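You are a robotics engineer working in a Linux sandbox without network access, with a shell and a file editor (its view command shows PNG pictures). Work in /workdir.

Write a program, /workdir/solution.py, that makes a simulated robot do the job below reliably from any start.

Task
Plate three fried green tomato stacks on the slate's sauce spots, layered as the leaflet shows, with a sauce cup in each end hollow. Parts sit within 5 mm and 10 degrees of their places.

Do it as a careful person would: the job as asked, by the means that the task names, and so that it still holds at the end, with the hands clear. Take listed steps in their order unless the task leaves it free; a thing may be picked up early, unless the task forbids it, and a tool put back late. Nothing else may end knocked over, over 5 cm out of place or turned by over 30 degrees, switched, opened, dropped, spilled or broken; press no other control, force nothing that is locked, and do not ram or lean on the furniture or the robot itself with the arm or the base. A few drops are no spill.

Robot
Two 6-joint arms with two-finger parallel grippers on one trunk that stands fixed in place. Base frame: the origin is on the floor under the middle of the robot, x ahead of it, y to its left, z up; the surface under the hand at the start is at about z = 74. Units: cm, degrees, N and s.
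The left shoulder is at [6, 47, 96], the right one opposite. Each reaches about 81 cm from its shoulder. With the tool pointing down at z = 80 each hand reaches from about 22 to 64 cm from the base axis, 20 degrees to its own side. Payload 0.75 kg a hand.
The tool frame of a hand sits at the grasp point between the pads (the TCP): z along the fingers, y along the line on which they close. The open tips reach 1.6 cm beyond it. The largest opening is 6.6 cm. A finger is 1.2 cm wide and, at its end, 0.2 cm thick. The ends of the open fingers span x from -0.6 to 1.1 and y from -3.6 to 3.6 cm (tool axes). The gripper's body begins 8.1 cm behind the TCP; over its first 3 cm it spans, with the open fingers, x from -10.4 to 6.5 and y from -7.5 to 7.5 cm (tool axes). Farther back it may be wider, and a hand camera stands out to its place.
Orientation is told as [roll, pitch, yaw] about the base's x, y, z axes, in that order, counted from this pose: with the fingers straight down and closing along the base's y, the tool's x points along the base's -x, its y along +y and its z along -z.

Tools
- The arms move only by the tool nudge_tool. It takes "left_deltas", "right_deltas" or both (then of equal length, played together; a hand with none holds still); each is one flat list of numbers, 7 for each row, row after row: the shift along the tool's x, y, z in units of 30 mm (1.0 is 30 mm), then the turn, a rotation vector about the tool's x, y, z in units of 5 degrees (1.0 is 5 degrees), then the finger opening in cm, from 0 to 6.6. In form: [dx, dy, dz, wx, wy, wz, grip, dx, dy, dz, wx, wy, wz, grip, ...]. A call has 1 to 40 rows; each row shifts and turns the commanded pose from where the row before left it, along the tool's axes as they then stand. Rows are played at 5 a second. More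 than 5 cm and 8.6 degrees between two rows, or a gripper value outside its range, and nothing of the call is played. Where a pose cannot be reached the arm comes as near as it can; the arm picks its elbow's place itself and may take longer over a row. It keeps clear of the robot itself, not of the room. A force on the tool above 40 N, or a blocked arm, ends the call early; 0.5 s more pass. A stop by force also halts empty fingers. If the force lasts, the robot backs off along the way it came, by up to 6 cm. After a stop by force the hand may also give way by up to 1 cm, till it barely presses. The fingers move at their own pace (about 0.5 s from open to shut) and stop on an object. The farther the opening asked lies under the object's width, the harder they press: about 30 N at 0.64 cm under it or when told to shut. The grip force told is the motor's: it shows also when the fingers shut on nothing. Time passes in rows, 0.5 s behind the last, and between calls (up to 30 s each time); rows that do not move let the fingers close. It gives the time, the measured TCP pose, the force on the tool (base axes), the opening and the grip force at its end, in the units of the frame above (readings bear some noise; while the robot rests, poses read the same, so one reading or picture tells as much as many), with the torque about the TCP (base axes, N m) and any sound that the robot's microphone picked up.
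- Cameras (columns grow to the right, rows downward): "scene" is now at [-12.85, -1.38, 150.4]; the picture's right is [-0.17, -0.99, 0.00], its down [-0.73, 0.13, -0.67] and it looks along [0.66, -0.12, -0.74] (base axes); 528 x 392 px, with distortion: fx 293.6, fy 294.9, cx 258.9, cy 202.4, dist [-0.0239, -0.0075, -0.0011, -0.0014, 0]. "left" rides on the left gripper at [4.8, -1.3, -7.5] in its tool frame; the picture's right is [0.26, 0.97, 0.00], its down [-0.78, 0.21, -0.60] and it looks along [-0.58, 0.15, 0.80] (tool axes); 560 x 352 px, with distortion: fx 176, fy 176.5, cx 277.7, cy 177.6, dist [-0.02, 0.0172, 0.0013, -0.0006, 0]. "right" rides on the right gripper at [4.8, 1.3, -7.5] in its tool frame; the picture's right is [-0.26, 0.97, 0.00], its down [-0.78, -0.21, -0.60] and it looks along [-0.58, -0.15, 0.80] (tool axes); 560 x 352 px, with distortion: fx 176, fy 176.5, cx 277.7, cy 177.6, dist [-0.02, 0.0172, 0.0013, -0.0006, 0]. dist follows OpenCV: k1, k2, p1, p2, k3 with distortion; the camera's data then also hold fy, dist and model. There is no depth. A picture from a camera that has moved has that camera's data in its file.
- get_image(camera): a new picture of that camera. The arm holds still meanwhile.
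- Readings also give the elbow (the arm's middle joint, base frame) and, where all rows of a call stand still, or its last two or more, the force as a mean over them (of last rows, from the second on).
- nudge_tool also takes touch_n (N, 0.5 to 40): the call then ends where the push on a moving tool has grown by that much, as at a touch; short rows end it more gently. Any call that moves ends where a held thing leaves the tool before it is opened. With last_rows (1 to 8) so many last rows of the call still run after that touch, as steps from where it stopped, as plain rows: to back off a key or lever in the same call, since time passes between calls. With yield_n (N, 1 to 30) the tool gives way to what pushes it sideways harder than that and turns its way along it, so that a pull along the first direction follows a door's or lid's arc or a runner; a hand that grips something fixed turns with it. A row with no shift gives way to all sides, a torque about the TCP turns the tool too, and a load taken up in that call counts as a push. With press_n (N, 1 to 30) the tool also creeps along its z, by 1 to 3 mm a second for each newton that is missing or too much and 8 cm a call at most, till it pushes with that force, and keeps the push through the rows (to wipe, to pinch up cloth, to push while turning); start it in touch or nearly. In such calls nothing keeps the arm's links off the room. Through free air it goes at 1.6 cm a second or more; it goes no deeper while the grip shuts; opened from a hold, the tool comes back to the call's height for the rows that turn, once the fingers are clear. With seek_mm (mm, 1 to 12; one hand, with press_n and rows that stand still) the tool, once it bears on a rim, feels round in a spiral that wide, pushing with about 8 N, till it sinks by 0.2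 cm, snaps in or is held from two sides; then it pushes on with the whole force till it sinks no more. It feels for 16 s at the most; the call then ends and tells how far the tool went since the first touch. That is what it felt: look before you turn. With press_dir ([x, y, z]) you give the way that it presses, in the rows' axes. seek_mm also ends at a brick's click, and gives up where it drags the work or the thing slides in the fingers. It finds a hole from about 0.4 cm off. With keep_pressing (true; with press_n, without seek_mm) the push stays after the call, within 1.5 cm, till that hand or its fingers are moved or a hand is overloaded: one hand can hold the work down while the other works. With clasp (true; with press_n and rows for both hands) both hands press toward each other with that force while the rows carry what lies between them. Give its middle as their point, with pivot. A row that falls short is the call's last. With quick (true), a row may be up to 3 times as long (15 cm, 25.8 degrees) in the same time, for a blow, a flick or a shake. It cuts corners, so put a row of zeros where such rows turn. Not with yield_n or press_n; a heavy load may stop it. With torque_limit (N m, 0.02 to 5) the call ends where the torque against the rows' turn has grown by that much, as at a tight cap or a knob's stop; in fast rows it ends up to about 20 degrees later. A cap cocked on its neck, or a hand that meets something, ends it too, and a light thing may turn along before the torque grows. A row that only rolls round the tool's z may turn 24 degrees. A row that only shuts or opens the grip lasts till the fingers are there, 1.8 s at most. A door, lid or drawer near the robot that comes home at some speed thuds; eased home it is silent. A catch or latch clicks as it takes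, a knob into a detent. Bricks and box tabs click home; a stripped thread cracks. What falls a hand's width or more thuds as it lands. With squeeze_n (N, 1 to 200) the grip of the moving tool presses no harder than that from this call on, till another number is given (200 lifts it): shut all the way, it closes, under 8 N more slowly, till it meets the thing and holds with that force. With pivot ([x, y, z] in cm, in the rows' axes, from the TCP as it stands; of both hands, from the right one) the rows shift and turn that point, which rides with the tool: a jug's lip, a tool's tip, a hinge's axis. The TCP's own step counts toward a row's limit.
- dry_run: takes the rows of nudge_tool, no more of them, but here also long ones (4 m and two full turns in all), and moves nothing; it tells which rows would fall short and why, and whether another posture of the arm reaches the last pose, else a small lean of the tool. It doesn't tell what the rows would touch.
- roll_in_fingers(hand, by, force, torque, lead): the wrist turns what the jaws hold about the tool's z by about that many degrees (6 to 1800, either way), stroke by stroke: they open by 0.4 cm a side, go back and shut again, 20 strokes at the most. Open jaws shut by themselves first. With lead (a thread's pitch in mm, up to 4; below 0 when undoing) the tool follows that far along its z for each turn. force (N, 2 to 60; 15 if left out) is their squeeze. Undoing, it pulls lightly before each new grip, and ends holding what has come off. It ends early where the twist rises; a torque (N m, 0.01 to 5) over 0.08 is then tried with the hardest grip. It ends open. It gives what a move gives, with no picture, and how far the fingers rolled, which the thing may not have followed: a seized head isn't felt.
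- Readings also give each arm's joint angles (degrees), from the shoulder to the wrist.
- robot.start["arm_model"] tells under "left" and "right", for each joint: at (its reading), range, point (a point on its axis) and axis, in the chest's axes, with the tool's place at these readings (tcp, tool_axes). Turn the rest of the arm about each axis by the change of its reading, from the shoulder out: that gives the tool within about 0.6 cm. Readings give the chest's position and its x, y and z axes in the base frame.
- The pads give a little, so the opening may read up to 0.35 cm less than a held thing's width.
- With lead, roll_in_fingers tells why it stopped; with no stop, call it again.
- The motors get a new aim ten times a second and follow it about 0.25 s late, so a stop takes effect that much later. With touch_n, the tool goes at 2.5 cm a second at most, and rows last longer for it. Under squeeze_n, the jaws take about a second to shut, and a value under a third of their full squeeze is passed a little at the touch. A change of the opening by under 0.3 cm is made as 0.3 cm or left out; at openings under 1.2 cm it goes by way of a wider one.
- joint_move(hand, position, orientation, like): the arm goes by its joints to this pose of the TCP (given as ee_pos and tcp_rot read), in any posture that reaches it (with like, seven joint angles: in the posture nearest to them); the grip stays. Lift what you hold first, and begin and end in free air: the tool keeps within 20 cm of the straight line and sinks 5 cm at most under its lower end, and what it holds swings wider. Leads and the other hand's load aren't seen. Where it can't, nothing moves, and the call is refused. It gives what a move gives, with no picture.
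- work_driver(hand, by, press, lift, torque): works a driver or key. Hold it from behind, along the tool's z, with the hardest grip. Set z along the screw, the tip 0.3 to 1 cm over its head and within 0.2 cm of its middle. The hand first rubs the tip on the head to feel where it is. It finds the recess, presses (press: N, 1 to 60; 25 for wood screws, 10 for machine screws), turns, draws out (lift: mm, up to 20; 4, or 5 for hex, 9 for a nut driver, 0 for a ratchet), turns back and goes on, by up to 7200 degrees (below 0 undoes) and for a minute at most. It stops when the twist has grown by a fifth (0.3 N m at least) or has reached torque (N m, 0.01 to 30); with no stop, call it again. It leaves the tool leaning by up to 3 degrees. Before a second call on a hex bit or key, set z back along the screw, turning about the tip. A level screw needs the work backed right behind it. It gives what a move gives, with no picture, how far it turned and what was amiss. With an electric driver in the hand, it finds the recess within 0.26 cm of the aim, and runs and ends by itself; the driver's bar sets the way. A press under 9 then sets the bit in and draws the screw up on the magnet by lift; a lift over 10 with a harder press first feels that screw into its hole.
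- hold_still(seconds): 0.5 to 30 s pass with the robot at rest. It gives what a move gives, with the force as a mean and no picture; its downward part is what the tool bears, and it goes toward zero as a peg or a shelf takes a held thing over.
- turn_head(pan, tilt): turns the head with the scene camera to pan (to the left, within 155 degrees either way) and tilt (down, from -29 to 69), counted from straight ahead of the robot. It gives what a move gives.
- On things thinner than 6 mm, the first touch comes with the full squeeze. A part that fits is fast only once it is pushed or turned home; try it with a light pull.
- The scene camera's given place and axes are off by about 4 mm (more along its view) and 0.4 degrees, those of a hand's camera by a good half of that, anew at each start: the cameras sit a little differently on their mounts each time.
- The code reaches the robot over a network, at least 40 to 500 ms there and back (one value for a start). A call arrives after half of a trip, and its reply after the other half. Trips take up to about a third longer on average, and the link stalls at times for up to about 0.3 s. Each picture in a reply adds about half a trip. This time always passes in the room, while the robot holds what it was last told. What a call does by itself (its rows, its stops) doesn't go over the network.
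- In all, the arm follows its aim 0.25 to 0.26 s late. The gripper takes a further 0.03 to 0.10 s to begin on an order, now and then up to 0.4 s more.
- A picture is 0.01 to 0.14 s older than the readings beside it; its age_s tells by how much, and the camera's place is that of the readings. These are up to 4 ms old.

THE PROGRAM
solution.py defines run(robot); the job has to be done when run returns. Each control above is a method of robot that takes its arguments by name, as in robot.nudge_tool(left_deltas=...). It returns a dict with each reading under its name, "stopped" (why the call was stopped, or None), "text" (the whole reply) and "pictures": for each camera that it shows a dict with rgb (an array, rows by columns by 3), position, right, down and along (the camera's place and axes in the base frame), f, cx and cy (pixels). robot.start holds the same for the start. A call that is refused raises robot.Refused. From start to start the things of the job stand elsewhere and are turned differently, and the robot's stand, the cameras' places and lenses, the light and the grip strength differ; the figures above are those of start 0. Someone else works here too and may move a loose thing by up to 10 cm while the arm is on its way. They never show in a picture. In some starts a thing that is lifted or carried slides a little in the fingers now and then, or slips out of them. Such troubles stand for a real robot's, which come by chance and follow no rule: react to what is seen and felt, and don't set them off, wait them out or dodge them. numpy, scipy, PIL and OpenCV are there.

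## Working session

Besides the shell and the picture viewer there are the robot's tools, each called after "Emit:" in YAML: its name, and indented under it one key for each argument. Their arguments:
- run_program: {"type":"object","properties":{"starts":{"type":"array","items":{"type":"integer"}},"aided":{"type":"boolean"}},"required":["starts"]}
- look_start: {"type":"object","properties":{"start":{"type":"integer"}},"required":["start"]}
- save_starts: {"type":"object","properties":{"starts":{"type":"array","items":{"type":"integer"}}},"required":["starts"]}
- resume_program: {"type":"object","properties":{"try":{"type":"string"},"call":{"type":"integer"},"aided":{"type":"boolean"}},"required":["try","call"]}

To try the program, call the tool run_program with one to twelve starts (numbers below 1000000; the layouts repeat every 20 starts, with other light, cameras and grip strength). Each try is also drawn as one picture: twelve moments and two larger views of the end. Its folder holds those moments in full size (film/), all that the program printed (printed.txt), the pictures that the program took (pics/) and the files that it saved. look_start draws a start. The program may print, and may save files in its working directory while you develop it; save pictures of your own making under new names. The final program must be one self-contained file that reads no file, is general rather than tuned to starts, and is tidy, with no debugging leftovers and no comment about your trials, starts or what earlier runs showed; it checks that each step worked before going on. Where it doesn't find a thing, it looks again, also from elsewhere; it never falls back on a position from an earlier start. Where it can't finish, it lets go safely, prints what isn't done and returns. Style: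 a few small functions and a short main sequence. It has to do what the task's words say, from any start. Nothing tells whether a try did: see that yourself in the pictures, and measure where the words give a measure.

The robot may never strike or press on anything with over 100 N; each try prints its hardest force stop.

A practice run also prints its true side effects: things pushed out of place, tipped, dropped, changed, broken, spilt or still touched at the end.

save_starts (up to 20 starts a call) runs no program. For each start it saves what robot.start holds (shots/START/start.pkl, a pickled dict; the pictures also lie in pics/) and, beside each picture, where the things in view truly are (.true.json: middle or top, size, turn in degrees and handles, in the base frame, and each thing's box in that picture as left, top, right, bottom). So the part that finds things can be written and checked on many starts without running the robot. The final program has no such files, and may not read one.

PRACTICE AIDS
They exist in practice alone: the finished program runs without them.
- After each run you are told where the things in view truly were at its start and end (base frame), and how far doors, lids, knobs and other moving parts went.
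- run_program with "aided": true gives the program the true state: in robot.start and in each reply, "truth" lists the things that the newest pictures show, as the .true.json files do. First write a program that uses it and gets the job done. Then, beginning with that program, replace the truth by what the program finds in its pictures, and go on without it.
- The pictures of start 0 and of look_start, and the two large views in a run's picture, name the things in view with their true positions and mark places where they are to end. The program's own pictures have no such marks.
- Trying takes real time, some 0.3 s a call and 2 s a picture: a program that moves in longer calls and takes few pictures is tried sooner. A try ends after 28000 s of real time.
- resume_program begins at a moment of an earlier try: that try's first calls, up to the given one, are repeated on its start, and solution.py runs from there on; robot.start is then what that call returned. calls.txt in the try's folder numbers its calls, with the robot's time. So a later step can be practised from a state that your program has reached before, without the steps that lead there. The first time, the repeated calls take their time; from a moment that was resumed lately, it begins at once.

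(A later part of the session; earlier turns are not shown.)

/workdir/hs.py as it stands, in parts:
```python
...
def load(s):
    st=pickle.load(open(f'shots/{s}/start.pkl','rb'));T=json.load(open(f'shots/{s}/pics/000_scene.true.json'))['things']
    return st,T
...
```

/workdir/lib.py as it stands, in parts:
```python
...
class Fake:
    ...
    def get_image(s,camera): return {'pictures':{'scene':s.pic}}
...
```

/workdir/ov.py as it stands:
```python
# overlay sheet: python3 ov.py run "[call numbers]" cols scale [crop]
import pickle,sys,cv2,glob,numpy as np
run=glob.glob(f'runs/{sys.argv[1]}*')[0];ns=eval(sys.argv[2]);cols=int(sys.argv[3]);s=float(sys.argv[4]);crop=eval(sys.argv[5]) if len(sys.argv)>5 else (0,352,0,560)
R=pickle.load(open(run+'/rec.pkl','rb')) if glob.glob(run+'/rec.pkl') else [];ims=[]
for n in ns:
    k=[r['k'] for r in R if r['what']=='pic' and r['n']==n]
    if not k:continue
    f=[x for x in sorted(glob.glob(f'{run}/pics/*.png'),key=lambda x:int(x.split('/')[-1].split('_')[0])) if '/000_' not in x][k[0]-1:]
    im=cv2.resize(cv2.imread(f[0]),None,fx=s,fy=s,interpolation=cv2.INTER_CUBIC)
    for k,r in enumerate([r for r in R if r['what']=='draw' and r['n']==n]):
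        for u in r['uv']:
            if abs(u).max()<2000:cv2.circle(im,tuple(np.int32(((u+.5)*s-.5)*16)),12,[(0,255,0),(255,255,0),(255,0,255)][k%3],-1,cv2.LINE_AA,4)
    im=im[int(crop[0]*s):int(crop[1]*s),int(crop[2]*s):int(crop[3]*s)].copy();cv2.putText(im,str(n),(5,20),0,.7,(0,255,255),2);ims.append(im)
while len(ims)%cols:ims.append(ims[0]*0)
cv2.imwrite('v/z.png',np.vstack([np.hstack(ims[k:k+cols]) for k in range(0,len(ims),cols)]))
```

```bash
cd /workdir; sed -n 445,452p runs/020_start53/calls.txt | cut -c1-400; ls runs/020_start53/film; cat shots/53/pics/000_scene.true.json | python3 -c "
import json,sys
d=json.load(sys.stdin)
print(type(d)); 
for t in (d if isinstance(d,list) else d.get('things',d)): print(t)
" | cut -c1-260 | head -30; grep -l finger_force runs/*/*.txt | head
```

```text
445 768.3 s get_image
446 770.0 s nudge_tool
447 771.9 s nudge_tool
448 774.4 s nudge_tool
449 776.2 s nudge_tool
450 776.4 s get_image
451 782.8 s nudge_tool
452 782.9 s get_image
00_0s.png
01_39s.png
02_93s.png
03_158s.png
04_227s.png
05_338s.png
06_444s.png
07_522s.png
08_605s.png
09_689s.png
10_804s.png
11_917s.png
<class 'dict'>
{'name': 'slate platter', 'centre': [46.1, 9.5, 74.8], 'size': [44.0, 13.6, 1.6], 'yaw': -90.0, 'tilt': 0, 'foot_top_z': [74.0, 75.6], 'box': [206, 150, 322, 193]}
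{'name': 'fried green tomato', 'centre': [54.5, 47.8, 75.1], 'size': [5.6, 5.6, 1.4], 'yaw': -93.0, 'tilt': 0, 'foot_top_z': [74.4, 75.8], 'box': [173, 137, 187, 149]}
{'name': 'mozzarella round', 'centre': [54.0, -18.3, 74.9], 'size': [5.0, 5.0, 1.1], 'yaw': -43.0, 'tilt': 0, 'foot_top_z': [74.4, 75.5], 'box': [330, 159, 343, 169]}
{'name': 'red tomato slice', 'centre': [45.0, -24.5, 74.9], 'size': [5.4, 5.4, 1.1], 'yaw': 4.0, 'tilt': 0, 'foot_top_z': [74.4, 75.5], 'box': [345, 177, 360, 190]}
{'name': 'fried green tomato', 'centre': [54.1, 38.8, 75.1], 'size': [5.6, 5.6, 1.4], 'yaw': 48.0, 'tilt': 0, 'foot_top_z': [74.4, 75.8], 'box': [193, 141, 207, 152]}
{'name': 'pickle chip', 'centre': [38.2, -41.6, 74.5], 'size': [3.2, 3.2, 1.0], 'yaw': -123.0, 'tilt': 0, 'foot_top_z': [74.0, 75.0], 'box': [395, 201, 405, 211]}
{'name': 'fried green tomato', 'centre': [47.9, 48.1, 75.1], 'size': [5.6, 5.6, 1.4], 'yaw': 142.0, 'tilt': 0, 'foot_top_z': [74.4, 75.8], 'box': [166, 149, 181, 161]}
{'name': 'ham round', 'centre': [45.0, -18.3, 74.9], 'size': [5.2, 5.2, 1.1], 'yaw': -168.0, 'tilt': 0, 'foot_top_z': [74.4, 75.5], 'box': [329, 175, 343, 188]}
{'name': 'pimento cheese round', 'centre': [54.0, -24.5, 74.9], 'size': [5.0, 5.0, 1.1], 'yaw': -121.0, 'tilt': 0, 'foot_top_z': [74.4, 75.5], 'box': [346, 161, 358, 172]}
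{'name': 'fried green tomato', 'centre': [47.5, 39.1, 75.1], 'size': [5.6, 5.6, 1.4], 'yaw': -77.0, 'tilt': 0, 'foot_top_z': [74.4, 75.8], 'box': [188, 152, 202, 164]}
{'name': 'yellow cherry tomato half', 'centre': [52.1, -41.3, 74.9], 'size': [3.0, 3.0, 1.7], 'yaw': 72.0, 'tilt': 0, 'foot_top_z': [74.0, 75.7], 'box': [390, 172, 398, 179]}
{'name': 'fried green tomato', 'centre': [41.3, 48.4, 75.1], 'size': [5.6, 5.6, 1.4], 'yaw': 17.0, 'tilt': 0, 'foot_top_z': [74.4, 75.8], 'box': [160, 161, 175, 173]}
{'name': 'mozzarella round', 'centre': [36.0, -30.7, 74.9], 'size': [5.0, 5.0, 1.1], 'yaw': 67.0, 'tilt': 0, 'foot_top_z': [74.4, 75.5], 'box': [363, 200, 378, 213]}
{'name': 'red tomato slice', 'centre': [36.0, -18.3, 74.9], 'size': [5.4, 5.4, 1.1], 'yaw': 114.0, 'tilt': 0, 'foot_top_z': [74.4, 75.5], 'box': [328, 195, 344, 208]}
{'name': 'fried green tomato', 'centre': [40.9, 39.4, 75.1], 'size': [5.6, 5.6, 1.4], 'yaw': 158.0, 'tilt': 0, 'foot_top_z': [74.4, 75.8], 'box': [181, 164, 196, 176]}
{'name': 'pickle chip', 'centre': [36.0, -24.5, 74.9], 'size': [3.2, 3.2, 1.0], 'yaw': -152.0, 'tilt': 0, 'foot_top_z': [74.4, 75.4], 'box': [348, 200, 358, 208]}
runs/003_start0/printed.txt
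runs/005_start0/printed.txt
runs/005_start5/printed.txt
runs/010_start9/dev.txt
runs/012_start0/dev.txt
runs/013_start0/dev.txt
```

```bash
cd /workdir; python3 ov.py 020_start53 "[443,445,450,452,459,462]" 3 2.0 "(100,330,150,410)"
```

```text
(no output)
```

View /workdir/v/z.png

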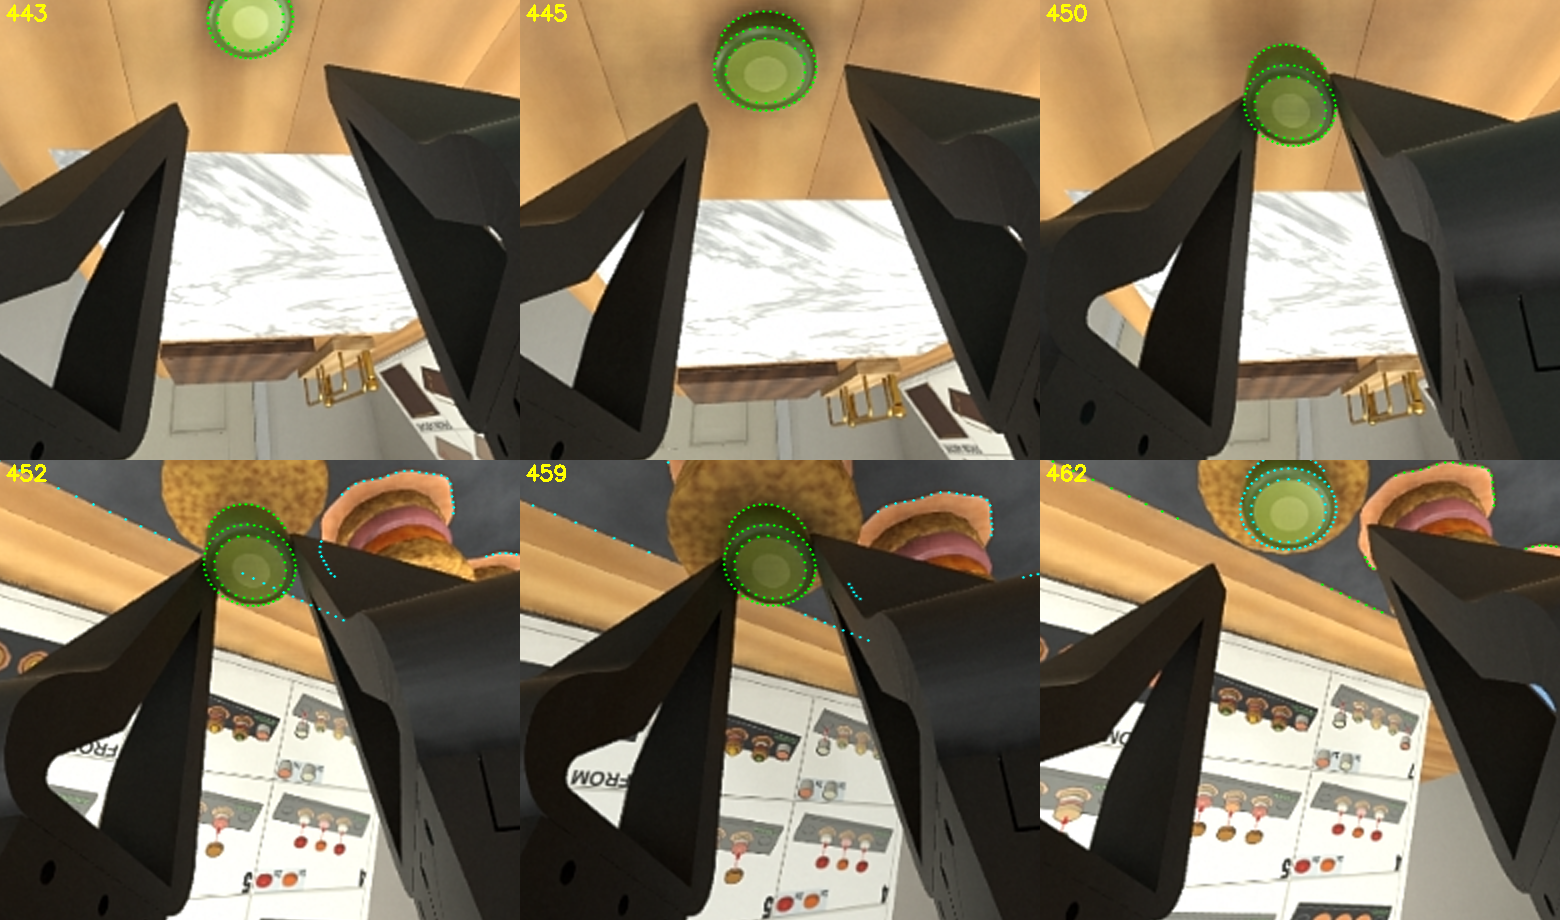

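```bash
cd /workdir; grep -h "finger_force" runs/003_start0/printed.txt runs/005_start0/printed.txt runs/005_start5/printed.txt | cut -c1-260 | head -20; grep -ih "force\|grip" runs/00[4-9]*/printed.txt runs/00[4-9]*/dev.txt 2>/dev/null | cut -c1-200 | head -70
```

```text
left_finger_force: 0.0
right_finger_force: 0.0
left_finger_force: 0.0
right_finger_force: 0.0
left_finger_force: 0.1
right_finger_force: 0.1
left_contact_force: [-2.1, 0.4, -0.7]
left_finger_force: 0.0
right_contact_force: [0.6, 1.0, 0.5]
right_finger_force: 0.0
left_contact_force: [-1.3, 0.0, 0.1]
left_finger_force: 0.1
right_contact_force: [1.5, 0.2, -0.3]
right_finger_force: 0.1
[19 38]    grip 0 -> 5.26 moved [ 0.6 -0.1 -0.7]
[30 53]    grip 6.6 -> 6.6 moved [ 0.4  0.7 -0.4]
[39 64]    grip 0 -> 5.3 moved [-0.7  0.4 -2.7]
[52 79]    grip 6.6 -> 6.6 moved [-0.5 -0.9  0.4]
[64 99]    grip 0 -> 5.28 moved [-0.6  0.6 -0.4]
[74 112]    grip 6.6 -> 6.56 moved [ 0.2 -0.3 -0.7]
[86 131]    grip 0 -> 5.19 moved [ 0.9  0.2 -0.4]
[97 145]    grip 6.6 -> 6.6 moved [-0.2  0.  -0.6]
[110 165]    grip 0 -> 4.82 moved [ 0.5  0.7 -0.6]
[115 175]    grip 6.3 -> 6.29 moved [-0.1 -0.2 -0.4]
[126 194]    grip 0 -> 4.82 moved [-0.5 -0.6 -0.6]
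[137 208]    grip 6.3 -> 6.29 moved [-1.   1.  -1.8]
[151 228]    grip 0 -> 5.04 moved [ 1.3 -0.2 -0.2]
[160 241]    grip 6.5 -> 6.51 moved [-0.7 -1.1 -3.2]
```

```bash
cd /workdir; cat > solution.py <<'E'
def run(robot):
    def g(w, n=2, **k):
        r = robot.nudge_tool(right_deltas=[0,0,0,0,0,0,w]*n, **k); return r
    def s(r): return f"({r['right_width']},{r['right_finger_force']})"
    print(s(robot.start))
    for sq in (1, 1, 1, 1.5, 1.5, 1.5, 2, 2, 2):
        a = g(0, squeeze_n=sq); b = robot.hold_still(seconds=1); c = robot.hold_still(seconds=3); d = g(4.5)
        print('sq', sq, 't', round(b['time_s']-a['time_s'],1), s(a), s(b), s(c), s(d))
    print(a['text'])
E
```

```text
(no output)
```

Emit:
resume_program:
  try: "020_start53"
  call: 447

```text
start 53: the program ran to its end; ended at 856 s after 36 calls; force stops 0; side effects: stacks pickle04 broken; picture: runs/021_start53/film.png
truly, at the start (base frame, cm): slate platter middle [46.1, 9.5, 74.8], turned -90.0 degrees; fried green tomato middle [54.5, 47.8, 75.1], turned -93.0 degrees; mozzarella round middle [54.0, -18.3, 74.9], turned -43.0 degrees; red tomato slice middle [45.0, -24.5, 74.9], turned 4.0 degrees; fried green tomato middle [54.1, 38.8, 75.1], turned 48.0 degrees; pickle chip middle [38.2, -41.6, 74.5], turned -123.0 degrees; fried green tomato middle [47.9, 48.1, 75.1], turned 142.0 degrees; ham round middle [45.0, -18.3, 74.9], turned -168.0 degrees; pimento cheese round middle [54.0, -24.5, 74.9], turned -121.0 degrees; fried green tomato middle [47.5, 39.1, 75.1], turned -77.0 degrees; yellow cherry tomato half middle [52.1, -41.3, 74.9], turned 72.0 degrees; fried green tomato middle [41.3, 48.4, 75.1], turned 17.0 degrees; mozzarella round middle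 [36.0, -30.7, 74.9], turned 67.0 degrees; red tomato slice middle [36.0, -18.3, 74.9], turned 114.0 degrees; fried green tomato middle [40.9, 39.4, 75.1], turned 158.0 degrees; pickle chip middle [36.0, -24.5, 74.9], turned -152.0 degrees
truly, at the end (base frame, cm): slate platter middle [46.1, 9.5, 74.8], turned -90.0 degrees; fried green tomato middle [46.1, 19.0, 79.9], turned -117.0 degrees; mozzarella round middle [46.0, -0.1, 77.5], turned -49.0 degrees; red tomato slice middle [46.1, 18.9, 78.6], turned 20.0 degrees; fried green tomato middle [46.3, 9.6, 79.9], turned 23.0 degrees; pickle chip middle [38.6, -41.6, 74.5], turned -127.0 degrees; fried green tomato middle [46.1, -0.1, 79.9], turned 138.0 degrees; ham round middle [45.9, 9.4, 77.5], turned 162.0 degrees; pimento cheese round middle [46.1, 9.5, 78.6], turned -47.0 degrees; fried green tomato middle [46.0, 0.1, 76.3], turned -167.0 degrees; yellow cherry tomato half middle [46.0, 9.4, 81.4], turned 171.0 degrees; fried green tomato middle [46.0, 19.0, 76.3], turned 13.0 degrees; red tomato slice middle [46.1, 0.0, 78.6], turned 168.0 degrees; fried green tomato middle [46.0, 9.6, 76.3], turned 153.0 degrees; pickle chip middle [46.0, 19.0, 81.1], turned -89.0 degrees; pink sauce cup middle [34.1, 39.7, 76.1], turned -93.0 degrees
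(4.37,0.1)
sq 1 t 1.6 (2.71,0.8) (2.64,3.2) (2.64,3.1) (4.44,0.1)
sq 1 t 1.7 (2.52,8.5) (2.52,4.2) (2.52,3.9) (4.51,0.0)
sq 1 t 1.7 (2.54,8.2) (2.42,2.4) (2.47,2.9) (4.46,0.0)
sq 1.5 t 1.7 (2.47,9.7) (2.47,3.2) (2.47,3.0) (4.46,0.1)
sq 1.5 t 1.6 (2.4,8.2) (2.3,4.3) (2.33,4.0) (4.51,0.1)
sq 1.5 t 1.7 (2.64,1.5) (2.28,3.0) (2.3,3.5) (4.51,0.0)
sq 2 t 1.7 (2.21,10.2) (2.23,4.4) (2.23,4.9) (4.54,0.0)
sq 2 t 1.6 (2.21,11.4) (2.18,4.4) (2.18,4.3) (4.49,0.2)
sq 2 t 1.7 (2.14,1.1) (2.18,4.2) (2.18,4.8) (4.49,0.0)
time_s: 848.9
left_ee_pos: [31.44, 56.43, 98.75]
left_tcp_rot: [-1.1, -1.7, 0.2]
left_contact_force: [-0.6, 0.4, -0.3]
left_mean force: [0.05, 0.24, -0.04]
left_wrist_torque: [-0.01, -0.01, -0.01]
left_width: 6.58
left_finger_force: 0.1
left_joint angles: [-21.5, -15.4, 0.0, 120.5, 1.7, 73.8, -21.8]
left_elbow: [3.9, 46.18, 126.51]
right_ee_pos: [38.85, -41.69, 76.25]
right_tcp_rot: [0.7, -15.4, -73.9]
right_contact_force: [0.7, 0.8, 0.2]
right_mean force: [0.18, -0.13, -0.12]
right_wrist_torque: [-0.05, 0.06, -0.03]
right_width: 2.14
right_finger_force: 1.1
right_joint angles: [18.3, 23.3, 0.0, 125.6, -28.0, 34.3, 115.8]
right_elbow: [22.5, -41.5, 121.19]
right joints allow a turn about the tool's z of: [60.0, -290.0]
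chest position: [-0.01, 0.01, 95.99]
chest axes: [[1.0, 0.0, 0.0], [0.0, 1.0, 0.0], [0.0, 0.0, 1.0]]
head pan, tilt: [0.0, 49.9]
```

```bash
cd /workdir; cat > solution.py <<'E'
def run(robot):
    def g(w, n=2, **k):
        r = robot.nudge_tool(right_deltas=[0,0,0,0,0,0,w]*n, **k); return r
    def s(r): return f"({r['right_width']},{r['right_finger_force']})"
    print(s(robot.start))
    g(4.5, squeeze_n=200)
    for w in (3.1, 3.0, 2.95, 2.9, 2.9, 2.85, 2.85, 2.8, 2.8, 2.75, 2.75, 2.7, 2.7, 2.9, 3.0):
        a = g(w); b = robot.hold_still(seconds=1); d = g(4.5)
        print('ask', w, s(a), s(b), s(d))
E
```

```text
(no output)
```

Emit:
resume_program:
  try: "020_start53"
  call: 447

```text
start 53: the program ran to its end; ended at 841 s after 46 calls; force stops 0; side effects: stacks pickle04 broken; picture: runs/022_start53/film.png
truly, at the start (base frame, cm): slate platter middle [46.1, 9.5, 74.8], turned -90.0 degrees; fried green tomato middle [54.5, 47.8, 75.1], turned -93.0 degrees; mozzarella round middle [54.0, -18.3, 74.9], turned -43.0 degrees; red tomato slice middle [45.0, -24.5, 74.9], turned 4.0 degrees; fried green tomato middle [54.1, 38.8, 75.1], turned 48.0 degrees; pickle chip middle [38.2, -41.6, 74.5], turned -123.0 degrees; fried green tomato middle [47.9, 48.1, 75.1], turned 142.0 degrees; ham round middle [45.0, -18.3, 74.9], turned -168.0 degrees; pimento cheese round middle [54.0, -24.5, 74.9], turned -121.0 degrees; fried green tomato middle [47.5, 39.1, 75.1], turned -77.0 degrees; yellow cherry tomato half middle [52.1, -41.3, 74.9], turned 72.0 degrees; fried green tomato middle [41.3, 48.4, 75.1], turned 17.0 degrees; mozzarella round middle [36.0, -30.7, 74.9], turned 67.0 degrees; red tomato slice middle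 [36.0, -18.3, 74.9], turned 114.0 degrees; fried green tomato middle [40.9, 39.4, 75.1], turned 158.0 degrees; pickle chip middle [36.0, -24.5, 74.9], turned -152.0 degrees
truly, at the end (base frame, cm): slate platter middle [46.1, 9.5, 74.8], turned -90.0 degrees; fried green tomato middle [46.1, 19.0, 79.9], turned -117.0 degrees; red tomato slice middle [46.1, 18.9, 78.6], turned 20.0 degrees; fried green tomato middle [46.3, 9.6, 79.9], turned 23.0 degrees; pickle chip middle [38.5, -42.0, 74.5], turned -126.0 degrees; fried green tomato middle [46.1, -0.1, 79.9], turned 138.0 degrees; ham round middle [45.9, 9.4, 77.5], turned 162.0 degrees; fried green tomato middle [46.0, 0.1, 76.3], turned -167.0 degrees; yellow cherry tomato half middle [46.0, 9.4, 81.4], turned 171.0 degrees; fried green tomato middle [46.0, 19.0, 76.3], turned 13.0 degrees; mozzarella round middle [46.0, 18.9, 77.5], turned 22.0 degrees; fried green tomato middle [46.0, 9.6, 76.3], turned 153.0 degrees; pickle chip middle [46.0, 19.0, 81.1], turned -89.0 degrees; pink sauce cup middle [34.1, 39.7, 76.1], turned -93.0 degrees; white sauce cup middle [34.5, 48.7, 76.1], turned -93.0 degrees; teal enamel tray middle [45.0, -24.5, 74.6], turned -90.0 degrees
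(4.37,0.1)
ask 3.1 (3.07,0.4) (3.07,0.2) (4.46,0.1)
ask 3.0 (3.0,0.6) (3.0,0.8) (4.49,0.0)
ask 2.95 (2.86,2.0) (2.86,1.5) (4.46,0.0)
ask 2.9 (2.81,1.7) (2.81,2.2) (4.51,0.1)
ask 2.9 (2.88,0.2) (2.9,0.5) (4.51,0.0)
ask 2.85 (2.83,0.9) (2.83,0.7) (4.54,0.0)
ask 2.85 (2.83,0.1) (2.83,0.9) (4.54,0.1)
ask 2.8 (2.81,0.0) (2.81,0.3) (4.51,0.0)
ask 2.8 (2.83,1.1) (2.83,0.2) (4.51,0.0)
ask 2.75 (2.74,0.7) (2.74,0.5) (4.54,0.1)
ask 2.75 (2.76,0.1) (2.78,0.5) (4.49,0.0)
ask 2.7 (2.69,0.4) (2.69,0.6) (4.49,0.1)
ask 2.7 (2.83,0.1) (2.83,0.0) (4.51,0.0)
ask 2.9 (2.93,0.0) (2.93,0.0) (4.51,0.0)
ask 3.0 (3.02,0.1) (3.02,0.1) (4.51,0.1)
```

```bash
cd /workdir; cat > solution.py <<'E'
def run(robot):
    print(robot.start['left_width'], robot.start['left_finger_force'], robot.start['right_width'], robot.start['right_finger_force'])
E
sed -n 300,335p runs/020_start53/dev.txt | cut -c1-200
```

```text
[349 606]    grip 6.6 -> 6.6 moved [-0.2 -0.4  0.1]
[351 609]    slate d_mm [-0.3  0.2 -0.1 -0.  -0.   0. ] errors [-0.4  0.1  0.   1.4 -0.2 -0.4 -0.7 -0.3  0. ] sup 0.99
[351 609]    part fried  [45.42 18.81 79.12] d_mm [ 0.6  0.  -0. ] tilt [ 0.  -0.2] sup 0.94 
[351 609] CHECK fried  1 l lean 2 w 5.23 held [-0.2  0.4  1. ] end [ 0.4  0.4 -0. ] err 0.6 true 
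[355 616] LOOK 5 of 5 slate [45.42  9.31 74.  ]
[355 616] MOVE pickle right [ 35.59 -24.79  74.37] -> None [31.6  0.  74. ] lean 0 yaws 10 55 cost 3.0
[357 622]    part pickle [ 35.55 -24.9   74.51] d_mm [-0.4 -1.   1.4] tilt [0.3 0.1] sup 0.9 
[359 624]    part pickle [ 35.55 -24.86  74.39] d_mm [-0.1  0.3 -1.2] tilt [0.5 0.1] sup 0.96 
[361 629]    grip 0 -> 2.52 moved [0.2 1.2 0. ]
[363 631]    part pickle [ 35.6  -24.86  76.41] d_mm [-1.4 -0.6 -1.8] tilt [0.7 0.1] sup 0.87 
[363 631]    load  [-1.7 -0.3 -1.3] axis [ 1.3 -0. ] w 2.57
[366 639]    grip 4.5 -> 4.46 moved [0.1 0.2 0.2]
[371 649] LOOK 5 of 5 slate [45.42  9.31 74.  ]
[371 649] MOVE pickle left [31.61 -0.3  74.  ] -> 1 [45.37 18.81 80.48] lean 0 yaws -55 -35 cost 0.0
[373 656]    part pickle [31.57 -0.21 73.83] d_mm [-0.4  0.9 -1.7] tilt [ 0.5 -0.3] sup 1.0 
[375 658]    part pickle [31.56 -0.19 73.82] d_mm [-0.1  0.3 -0.1] tilt [ 0.2 -0.2] sup 0.89 
[377 661]    trim [ 0.1  2.  -0.5] -> [ 0.3  0.7 -0.1] calls 2
[379 666]    grip 0 -> 2.52 moved [ 0.4 -0.5  0.5]
[381 668]    part pickle [31.62 -0.31 76.36] d_mm [-0.7  1.2 -1.4] tilt [ 0.3 -0.3] sup 0.75 
[381 668]    load  [-1.5  0.1 -1.1] axis [0.6 0.1] w 2.57
[383 672]    part pickle [45.29 18.92 82.57] d_mm [-1.2  0.9 -1.3] tilt [ 1.4 -0.8] sup 0.8 
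[383 672]    load  [-1.7  0.  -1. ] axis [1.6 0.1] w 2.57
[383 672]    slate d_mm [-0.1  0.1  0.2  0.1  0.   0. ] errors [-0.4  0.1  0.   1.5 -0.1 -0.5 -0.7 -0.3  0. ] sup 0.99
[385 675]    part pickle [45.45 18.69 80.87] d_mm [-0.5  0.5 -2.6] tilt [-0.8  0.5] sup 0.76 
[385 675]    load  [-1.2  0.  -1.7] axis [0.6 0.1] w 2.57
[385 675]    slate d_mm [-0.1 -0.3  0.1 -0.   0.  -0. ] errors [-0.4  0.1  0.   1.5 -0.1 -0.6 -0.7 -0.4  0. ] sup 0.99
[386 677]    trim [ 0.3 -1.3  0.4] -> [ 0.6 -0.   0.5] calls 1
[387 678]    trim [ 0.6 -0.   4. ] -> [-0.2  0.5 -0.1] calls 1
[388 678]    part pickle [45.33 18.81 80.61] d_mm [-1.   0.8 -1.5] tilt [-1.   0.2] sup 0.84 
[388 678]    load  [-1.5  0.1 -1.1] axis [0.8 0. ] w 2.57
[388 678]    slate d_mm [ 0.2  0.2 -0.1 -0.  -0.  -0. ] errors [-0.4  0.1  0.   1.5 -0.1 -0.5 -0.7 -0.4  0. ] sup 0.98
[389 680]    grip 4.5 -> 4.46 moved [0.3 0.4 0.1]
[391 682]    slate d_mm [0.  0.1 0.1 0.  0.  0. ] errors [-0.4  0.1  0.   1.5 -0.1 -0.5 -0.7 -0.4  0. ] sup 0.99
[391 682]    part pickle [45.32 18.83 80.47] d_mm [-0.4  0.2 -0.1] tilt [0.3 0. ] sup 0.9 
[391 682] CHECK pickle 1 l lean 2 w 2.57 held [-0.5  0.1  1.5] end [-0.4 -0.  -0.1] err 0.4 true 
[395 689] LOOK 4 of 4 slate [45.42  9.31 74.  ]
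```

Emit:
resume_program:
  try: "020_start53"
  call: 447

```text
start 53: the program ran to its end; ended at 772 s after 0 calls; force stops 0; side effects: none; picture: runs/023_start53/film.png
truly, at the start (base frame, cm): slate platter middle [46.1, 9.5, 74.8], turned -90.0 degrees; fried green tomato middle [54.5, 47.8, 75.1], turned -93.0 degrees; mozzarella round middle [54.0, -18.3, 74.9], turned -43.0 degrees; red tomato slice middle [45.0, -24.5, 74.9], turned 4.0 degrees; fried green tomato middle [54.1, 38.8, 75.1], turned 48.0 degrees; pickle chip middle [38.2, -41.6, 74.5], turned -123.0 degrees; fried green tomato middle [47.9, 48.1, 75.1], turned 142.0 degrees; ham round middle [45.0, -18.3, 74.9], turned -168.0 degrees; pimento cheese round middle [54.0, -24.5, 74.9], turned -121.0 degrees; fried green tomato middle [47.5, 39.1, 75.1], turned -77.0 degrees; yellow cherry tomato half middle [52.1, -41.3, 74.9], turned 72.0 degrees; fried green tomato middle [41.3, 48.4, 75.1], turned 17.0 degrees; mozzarella round middle [36.0, -30.7, 74.9], turned 67.0 degrees; red tomato slice middle [36.0, -18.3, 74.9], turned 114.0 degrees; fried green tomato middle [40.9, 39.4, 75.1], turned 158.0 degrees; pickle chip middle [36.0, -24.5, 74.9], turned -152.0 degrees
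truly, at the end (base frame, cm): slate platter middle [46.1, 9.5, 74.8], turned -90.0 degrees; fried green tomato middle [46.1, 19.0, 79.9], turned -117.0 degrees; red tomato slice middle [46.1, 18.9, 78.6], turned 20.0 degrees; fried green tomato middle [46.3, 9.6, 79.9], turned 23.0 degrees; pickle chip middle [38.2, -41.6, 74.5], turned -123.0 degrees; fried green tomato middle [46.1, -0.1, 79.9], turned 138.0 degrees; ham round middle [45.9, 9.4, 77.5], turned 162.0 degrees; fried green tomato middle [46.0, 0.1, 76.3], turned -167.0 degrees; yellow cherry tomato half middle [46.0, 9.4, 81.4], turned 171.0 degrees; fried green tomato middle [46.0, 19.0, 76.3], turned 13.0 degrees; mozzarella round middle [46.0, 18.9, 77.5], turned 22.0 degrees; fried green tomato middle [46.0, 9.6, 76.3], turned 153.0 degrees; pickle chip middle [46.0, 19.0, 81.1], turned -89.0 degrees; pink sauce cup middle [34.1, 39.7, 76.1], turned -93.0 degrees; white sauce cup middle [34.5, 48.7, 76.1], turned -93.0 degrees; teal enamel tray middle [45.0, -24.5, 74.6], turned -90.0 degrees
6.58 0.1 4.37 0.1
```

```bash
cd /workdir; cat > solution.py <<'E'
def run(robot):
    def g(w, n=2, **k):
        r = robot.nudge_tool(right_deltas=[0,0,0,0,0,0,w]*n, **k); return r
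    def s(r): return f"({r['right_width']},{r['right_finger_force']})"
    robot.get_image(camera='right')
    g(4.5, squeeze_n=7.5)
    for w in (3.0, 2.9, 2.8, 2.7, 2.6, 2.5):
        a = g(w); b = robot.hold_still(seconds=1); robot.get_image(camera='right'); d = g(3.9); robot.get_image(camera='right')
        print('ask', w, s(a), s(b), s(d))
E
```

```text
(no output)
```

Emit:
resume_program:
  try: "020_start53"
  call: 447

```text
start 53: the program ran to its end; ended at 805 s after 32 calls; force stops 0; side effects: stacks pickle04 broken; picture: runs/024_start53/film.png
truly, at the start (base frame, cm): slate platter middle [46.1, 9.5, 74.8], turned -90.0 degrees; fried green tomato middle [54.5, 47.8, 75.1], turned -93.0 degrees; mozzarella round middle [54.0, -18.3, 74.9], turned -43.0 degrees; red tomato slice middle [45.0, -24.5, 74.9], turned 4.0 degrees; fried green tomato middle [54.1, 38.8, 75.1], turned 48.0 degrees; pickle chip middle [38.2, -41.6, 74.5], turned -123.0 degrees; fried green tomato middle [47.9, 48.1, 75.1], turned 142.0 degrees; ham round middle [45.0, -18.3, 74.9], turned -168.0 degrees; pimento cheese round middle [54.0, -24.5, 74.9], turned -121.0 degrees; fried green tomato middle [47.5, 39.1, 75.1], turned -77.0 degrees; yellow cherry tomato half middle [52.1, -41.3, 74.9], turned 72.0 degrees; fried green tomato middle [41.3, 48.4, 75.1], turned 17.0 degrees; mozzarella round middle [36.0, -30.7, 74.9], turned 67.0 degrees; red tomato slice middle [36.0, -18.3, 74.9], turned 114.0 degrees; fried green tomato middle [40.9, 39.4, 75.1], turned 158.0 degrees; pickle chip middle [36.0, -24.5, 74.9], turned -152.0 degrees
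truly, at the end (base frame, cm): slate platter middle [46.1, 9.5, 74.8], turned -90.0 degrees; fried green tomato middle [46.1, 19.0, 79.9], turned -117.0 degrees; red tomato slice middle [46.1, 18.9, 78.6], turned 20.0 degrees; fried green tomato middle [46.3, 9.6, 79.9], turned 23.0 degrees; pickle chip middle [38.4, -41.8, 74.5], turned -127.0 degrees; fried green tomato middle [46.1, -0.1, 79.9], turned 138.0 degrees; ham round middle [45.9, 9.4, 77.5], turned 162.0 degrees; fried green tomato middle [46.0, 0.1, 76.3], turned -167.0 degrees; yellow cherry tomato half middle [46.0, 9.4, 81.4], turned 171.0 degrees; fried green tomato middle [46.0, 19.0, 76.3], turned 13.0 degrees; mozzarella round middle [46.0, 18.9, 77.5], turned 22.0 degrees; fried green tomato middle [46.0, 9.6, 76.3], turned 153.0 degrees; pickle chip middle [46.0, 19.0, 81.1], turned -89.0 degrees; pink sauce cup middle [34.1, 39.7, 76.1], turned -93.0 degrees; white sauce cup middle [34.5, 48.7, 76.1], turned -93.0 degrees; teal enamel tray middle [45.0, -24.5, 74.6], turned -90.0 degrees
ask 3.0 (2.9,1.0) (2.9,1.6) (3.91,0.0)
ask 2.9 (2.88,1.5) (2.88,1.7) (3.86,0.0)
ask 2.8 (2.93,0.1) (2.83,0.1) (3.94,0.0)
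ask 2.7 (2.21,15.0) (2.66,0.4) (3.86,0.1)
ask 2.6 (2.59,0.1) (2.62,0.1) (3.91,0.1)
ask 2.5 (2.47,1.2) (2.47,1.4) (3.86,0.0)
```

```bash
cd /workdir; ls runs/024_start53/pics | tail -30 | tr '\n' ' '; python3 - <<'E'
import cv2,glob,numpy as np
F=[f for f in sorted(glob.glob('/workdir/runs/024_start53/pics/*right.png'))][-13:]
ims=[]
for f in F:
    im=cv2.resize(cv2.imread(f)[105:195,225:325],None,fx=3.2,fy=3.2,interpolation=cv2.INTER_CUBIC);cv2.putText(im,f.split('/')[-1][:3],(5,20),0,.7,(0,255,255),2);ims.append(im)
while len(ims)%5: ims.append(ims[0]*0)
cv2.imwrite('v/z.png',np.vstack([np.hstack(ims[k:k+5]) for k in range(0,len(ims),5)]))
E
```

```text
502_right.json 502_right.png 506_right.json 506_right.png 508_right.json 508_right.png 511_right.json 511_right.png 513_right.json 513_right.png 516_right.json 516_right.png 518_right.json 518_right.png 521_right.json 521_right.png 523_right.json 523_right.png 526_right.json 526_right.png 528_right.json 528_right.png 531_right.json 531_right.png 533_right.json 533_right.png 
```

View /workdir/v/z.png

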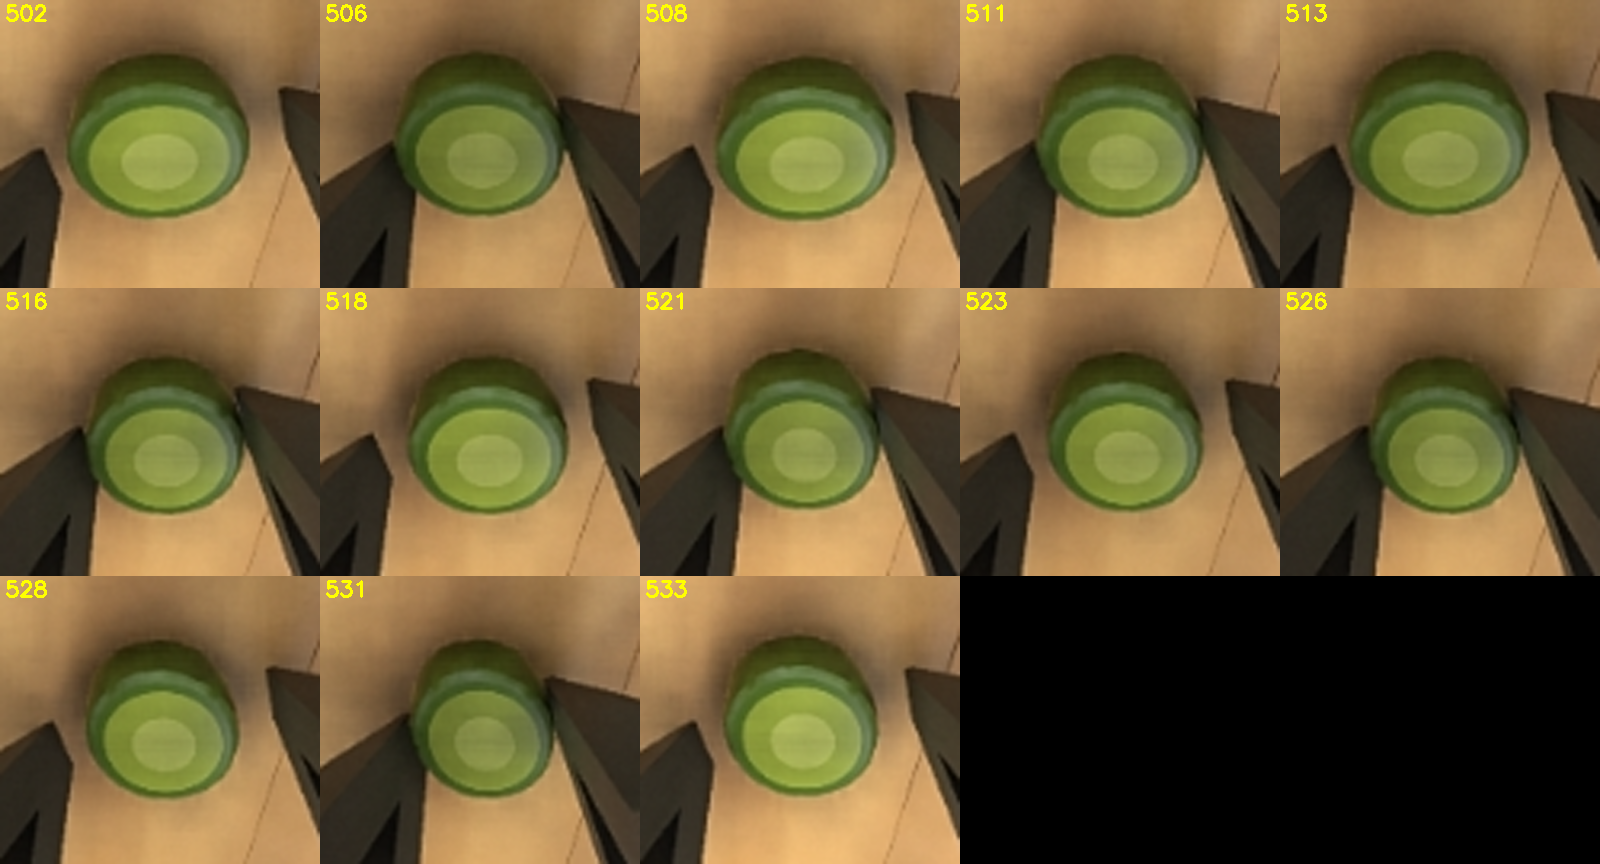

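```bash
cd /workdir; cat > solution.py <<'E'
def run(robot):
    def g(ws, **k):
        return robot.nudge_tool(right_deltas=sum(([0,0,0,0,0,0,w] for w in ws), []), **k)
    def s(r): return f"({r['right_width']},{r['right_finger_force']})"
    robot.get_image(camera='right')
    t = g([4.5], squeeze_n=200)['time_s']
    for w in (3.0, 2.9, 2.9, 2.8, 2.8, 2.8, 2.7, 2.7, 2.7, 2.6, 2.6, 2.5, 2.4, 2.3):
        a = g([w + 0.64, w + 0.32, w]); b = robot.hold_still(seconds=1); d = g([3.9]); robot.get_image(camera='right')
        print('ask', w, round(a['time_s'] - t, 1), s(a), s(b), s(d)); t = d['time_s']
E
cat > pk.py <<'E'
import cv2,glob,numpy as np,sys
F=[f for f in sorted(glob.glob(f'/workdir/runs/{sys.argv[1]}*/pics/*right.png'))][-int(sys.argv[2]):]
out=[]
for f in F:
    im=cv2.resize(cv2.imread(f)[105:195,225:325],None,fx=8,fy=8,interpolation=cv2.INTER_CUBIC).astype(float)
    m=(im[...,1]>1.04*im[...,2])&(im[...,1]>1.25*im[...,0]);m=cv2.morphologyEx(np.uint8(m),cv2.MORPH_OPEN,np.ones((15,15)))
    n,lab,st,_=cv2.connectedComponentsWithStats(m);k=1+st[1:,4].argmax();out.append(st[k,2])
print(np.round(np.array(out)/out[0],3))
E
python3 pk.py 024 13
```

```text
[1.    1.018 0.975 1.011 0.984 0.966 0.863 0.895 0.843 0.888 0.83  0.834
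 0.834]
```

Emit:
resume_program:
  try: "020_start53"
  call: 447

```text
start 53: the program ran to its end; ended at 838 s after 58 calls; force stops 0; side effects: stacks pickle04 broken; picture: runs/025_start53/film.png
truly, at the start (base frame, cm): slate platter middle [46.1, 9.5, 74.8], turned -90.0 degrees; fried green tomato middle [54.5, 47.8, 75.1], turned -93.0 degrees; mozzarella round middle [54.0, -18.3, 74.9], turned -43.0 degrees; red tomato slice middle [45.0, -24.5, 74.9], turned 4.0 degrees; fried green tomato middle [54.1, 38.8, 75.1], turned 48.0 degrees; pickle chip middle [38.2, -41.6, 74.5], turned -123.0 degrees; fried green tomato middle [47.9, 48.1, 75.1], turned 142.0 degrees; ham round middle [45.0, -18.3, 74.9], turned -168.0 degrees; pimento cheese round middle [54.0, -24.5, 74.9], turned -121.0 degrees; fried green tomato middle [47.5, 39.1, 75.1], turned -77.0 degrees; yellow cherry tomato half middle [52.1, -41.3, 74.9], turned 72.0 degrees; fried green tomato middle [41.3, 48.4, 75.1], turned 17.0 degrees; mozzarella round middle [36.0, -30.7, 74.9], turned 67.0 degrees; red tomato slice middle [36.0, -18.3, 74.9], turned 114.0 degrees; fried green tomato middle [40.9, 39.4, 75.1], turned 158.0 degrees; pickle chip middle [36.0, -24.5, 74.9], turned -152.0 degrees
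truly, at the end (base frame, cm): slate platter middle [46.1, 9.5, 74.8], turned -90.0 degrees; fried green tomato middle [46.1, 19.0, 79.9], turned -117.0 degrees; red tomato slice middle [46.1, 18.9, 78.6], turned 20.0 degrees; fried green tomato middle [46.3, 9.6, 79.9], turned 23.0 degrees; pickle chip middle [38.4, -42.3, 74.5], turned -127.0 degrees; fried green tomato middle [46.1, -0.1, 79.9], turned 138.0 degrees; ham round middle [45.9, 9.4, 77.5], turned 162.0 degrees; fried green tomato middle [46.0, 0.1, 76.3], turned -167.0 degrees; yellow cherry tomato half middle [46.0, 9.4, 81.4], turned 171.0 degrees; fried green tomato middle [46.0, 19.0, 76.3], turned 13.0 degrees; mozzarella round middle [46.0, 18.9, 77.5], turned 22.0 degrees; fried green tomato middle [46.0, 9.6, 76.3], turned 153.0 degrees; pickle chip middle [46.0, 19.0, 81.1], turned -89.0 degrees; pink sauce cup middle [34.1, 39.7, 76.1], turned -93.0 degrees; white sauce cup middle [34.5, 48.7, 76.1], turned -93.0 degrees; teal enamel tray middle [45.0, -24.5, 74.6], turned -90.0 degrees
ask 3.0 1.7 (2.98,0.7) (2.98,0.3) (3.89,0.1)
ask 2.9 2.1 (2.88,0.0) (2.88,0.8) (3.89,0.1)
ask 2.9 1.6 (2.88,0.6) (2.88,0.0) (3.89,0.1)
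ask 2.8 2.3 (2.76,0.2) (2.76,0.4) (3.86,0.0)
ask 2.8 1.7 (2.78,0.9) (2.78,0.2) (3.89,0.1)
ask 2.8 1.9 (2.81,0.2) (2.78,0.3) (3.89,0.2)
ask 2.7 2.2 (2.57,1.1) (2.54,1.8) (3.84,0.1)
ask 2.7 2.2 (2.66,0.6) (2.66,0.6) (3.86,0.0)
ask 2.7 1.9 (2.69,0.9) (2.69,1.4) (3.89,0.0)
ask 2.6 2.0 (2.52,2.0) (2.52,2.2) (3.91,0.0)
ask 2.6 2.2 (2.52,1.2) (2.52,2.0) (3.91,0.2)
ask 2.5 2.1 (2.28,5.4) (2.47,0.2) (3.86,0.1)
ask 2.4 1.7 (2.28,2.3) (2.26,1.7) (3.86,0.0)
ask 2.3 2.1 (2.23,2.1) (2.23,2.0) (3.94,0.1)
```

```bash
cd /workdir; python3 pk.py 025 15
```

```text
[1.    0.993 0.906 0.906 0.865 0.861 0.859 0.854 0.861 0.859 0.85  0.852
 0.776 0.774 0.778]
```

```bash
cd /workdir; cat > solution.py <<'E'
def run(robot):
    def g(ws, **k):
        return robot.nudge_tool(right_deltas=sum(([0,0,0,0,0,0,w] for w in ws), []), **k)
    def s(r): return f"({r['right_width']},{r['right_finger_force']})"
    robot.get_image(camera='right')
    t = g([4.5], squeeze_n=1)['time_s']
    for w in [3.0]*3 + [2.9]*5 + [2.8]*5 + [2.7]*4 + [2.5]*3:
        a = g([w]); b = robot.hold_still(seconds=1); d = g([3.9]); robot.get_image(camera='right')
        print('ask', w, round(a['time_s'] - t, 1), s(a), s(b), end='; '); t = d['time_s']
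E
```

```text
(no output)
```

Emit:
resume_program:
  try: "020_start53"
  call: 447

```text
start 53: the program ran to its end; ended at 859 s after 82 calls; force stops 0; side effects: stacks pickle04 broken; picture: runs/026_start53/film.png
truly, at the start (base frame, cm): slate platter middle [46.1, 9.5, 74.8], turned -90.0 degrees; fried green tomato middle [54.5, 47.8, 75.1], turned -93.0 degrees; mozzarella round middle [54.0, -18.3, 74.9], turned -43.0 degrees; red tomato slice middle [45.0, -24.5, 74.9], turned 4.0 degrees; fried green tomato middle [54.1, 38.8, 75.1], turned 48.0 degrees; pickle chip middle [38.2, -41.6, 74.5], turned -123.0 degrees; fried green tomato middle [47.9, 48.1, 75.1], turned 142.0 degrees; ham round middle [45.0, -18.3, 74.9], turned -168.0 degrees; pimento cheese round middle [54.0, -24.5, 74.9], turned -121.0 degrees; fried green tomato middle [47.5, 39.1, 75.1], turned -77.0 degrees; yellow cherry tomato half middle [52.1, -41.3, 74.9], turned 72.0 degrees; fried green tomato middle [41.3, 48.4, 75.1], turned 17.0 degrees; mozzarella round middle [36.0, -30.7, 74.9], turned 67.0 degrees; red tomato slice middle [36.0, -18.3, 74.9], turned 114.0 degrees; fried green tomato middle [40.9, 39.4, 75.1], turned 158.0 degrees; pickle chip middle [36.0, -24.5, 74.9], turned -152.0 degrees
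truly, at the end (base frame, cm): slate platter middle [46.1, 9.5, 74.8], turned -90.0 degrees; fried green tomato middle [46.1, 19.0, 79.9], turned -117.0 degrees; red tomato slice middle [46.1, 18.9, 78.6], turned 20.0 degrees; fried green tomato middle [46.3, 9.6, 79.9], turned 23.0 degrees; pickle chip middle [38.7, -41.7, 74.5], turned -127.0 degrees; fried green tomato middle [46.1, -0.1, 79.9], turned 138.0 degrees; ham round middle [45.9, 9.4, 77.5], turned 162.0 degrees; fried green tomato middle [46.0, 0.1, 76.3], turned -167.0 degrees; yellow cherry tomato half middle [46.0, 9.4, 81.4], turned 171.0 degrees; fried green tomato middle [46.0, 19.0, 76.3], turned 13.0 degrees; mozzarella round middle [46.0, 18.9, 77.5], turned 22.0 degrees; fried green tomato middle [46.0, 9.6, 76.3], turned 153.0 degrees; pickle chip middle [46.0, 19.0, 81.1], turned -89.0 degrees; pink sauce cup middle [34.1, 39.7, 76.1], turned -93.0 degrees; white sauce cup middle [34.5, 48.7, 76.1], turned -93.0 degrees; teal enamel tray middle [45.0, -24.5, 74.6], turned -90.0 degrees
ask 3.0 1.5 (3.07,0.4) (2.98,0.9); ask 3.0 1.7 (2.88,0.4) (2.88,0.6); ask 3.0 1.5 (2.93,1.0) (2.9,0.8); ask 2.9 1.7 (2.88,0.1) (2.9,0.6); ask 2.9 1.5 (2.9,0.6) (2.9,0.6); ask 2.9 1.4 (2.93,0.5) (2.93,0.3); ask 2.9 1.5 (2.93,0.3) (2.93,0.5); ask 2.9 1.4 (2.93,0.2) (2.93,0.7); ask 2.8 1.7 (2.69,1.1) (2.69,0.9); ask 2.8 1.7 (2.76,5.0) (2.83,1.0); ask 2.8 1.6 (2.78,2.0) (2.76,0.8); ask 2.8 1.5 (2.88,0.4) (2.78,0.6); ask 2.8 1.7 (2.78,5.2) (2.83,0.2); ask 2.7 1.5 (2.78,1.3) (2.76,0.8); ask 2.7 2.2 (2.71,0.7) (2.74,1.1); ask 2.7 1.9 (2.57,2.4) (2.69,0.7); ask 2.7 1.8 (2.64,1.4) (2.62,1.0); ask 2.5 1.8 (2.66,0.7) (2.64,0.7); ask 2.5 1.7 (2.59,1.8) (2.59,1.4); ask 2.5 1.6 (2.64,1.9) (2.62,0.5);
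```

```bash
cd /workdir; python3 pk.py 026 21
```

```text
[1.    0.928 0.919 0.926 0.917 0.908 0.908 0.908 0.906 0.899 0.91  0.904
 0.906 0.908 0.899 0.897 0.85  0.841 0.848 0.848 0.848]
```

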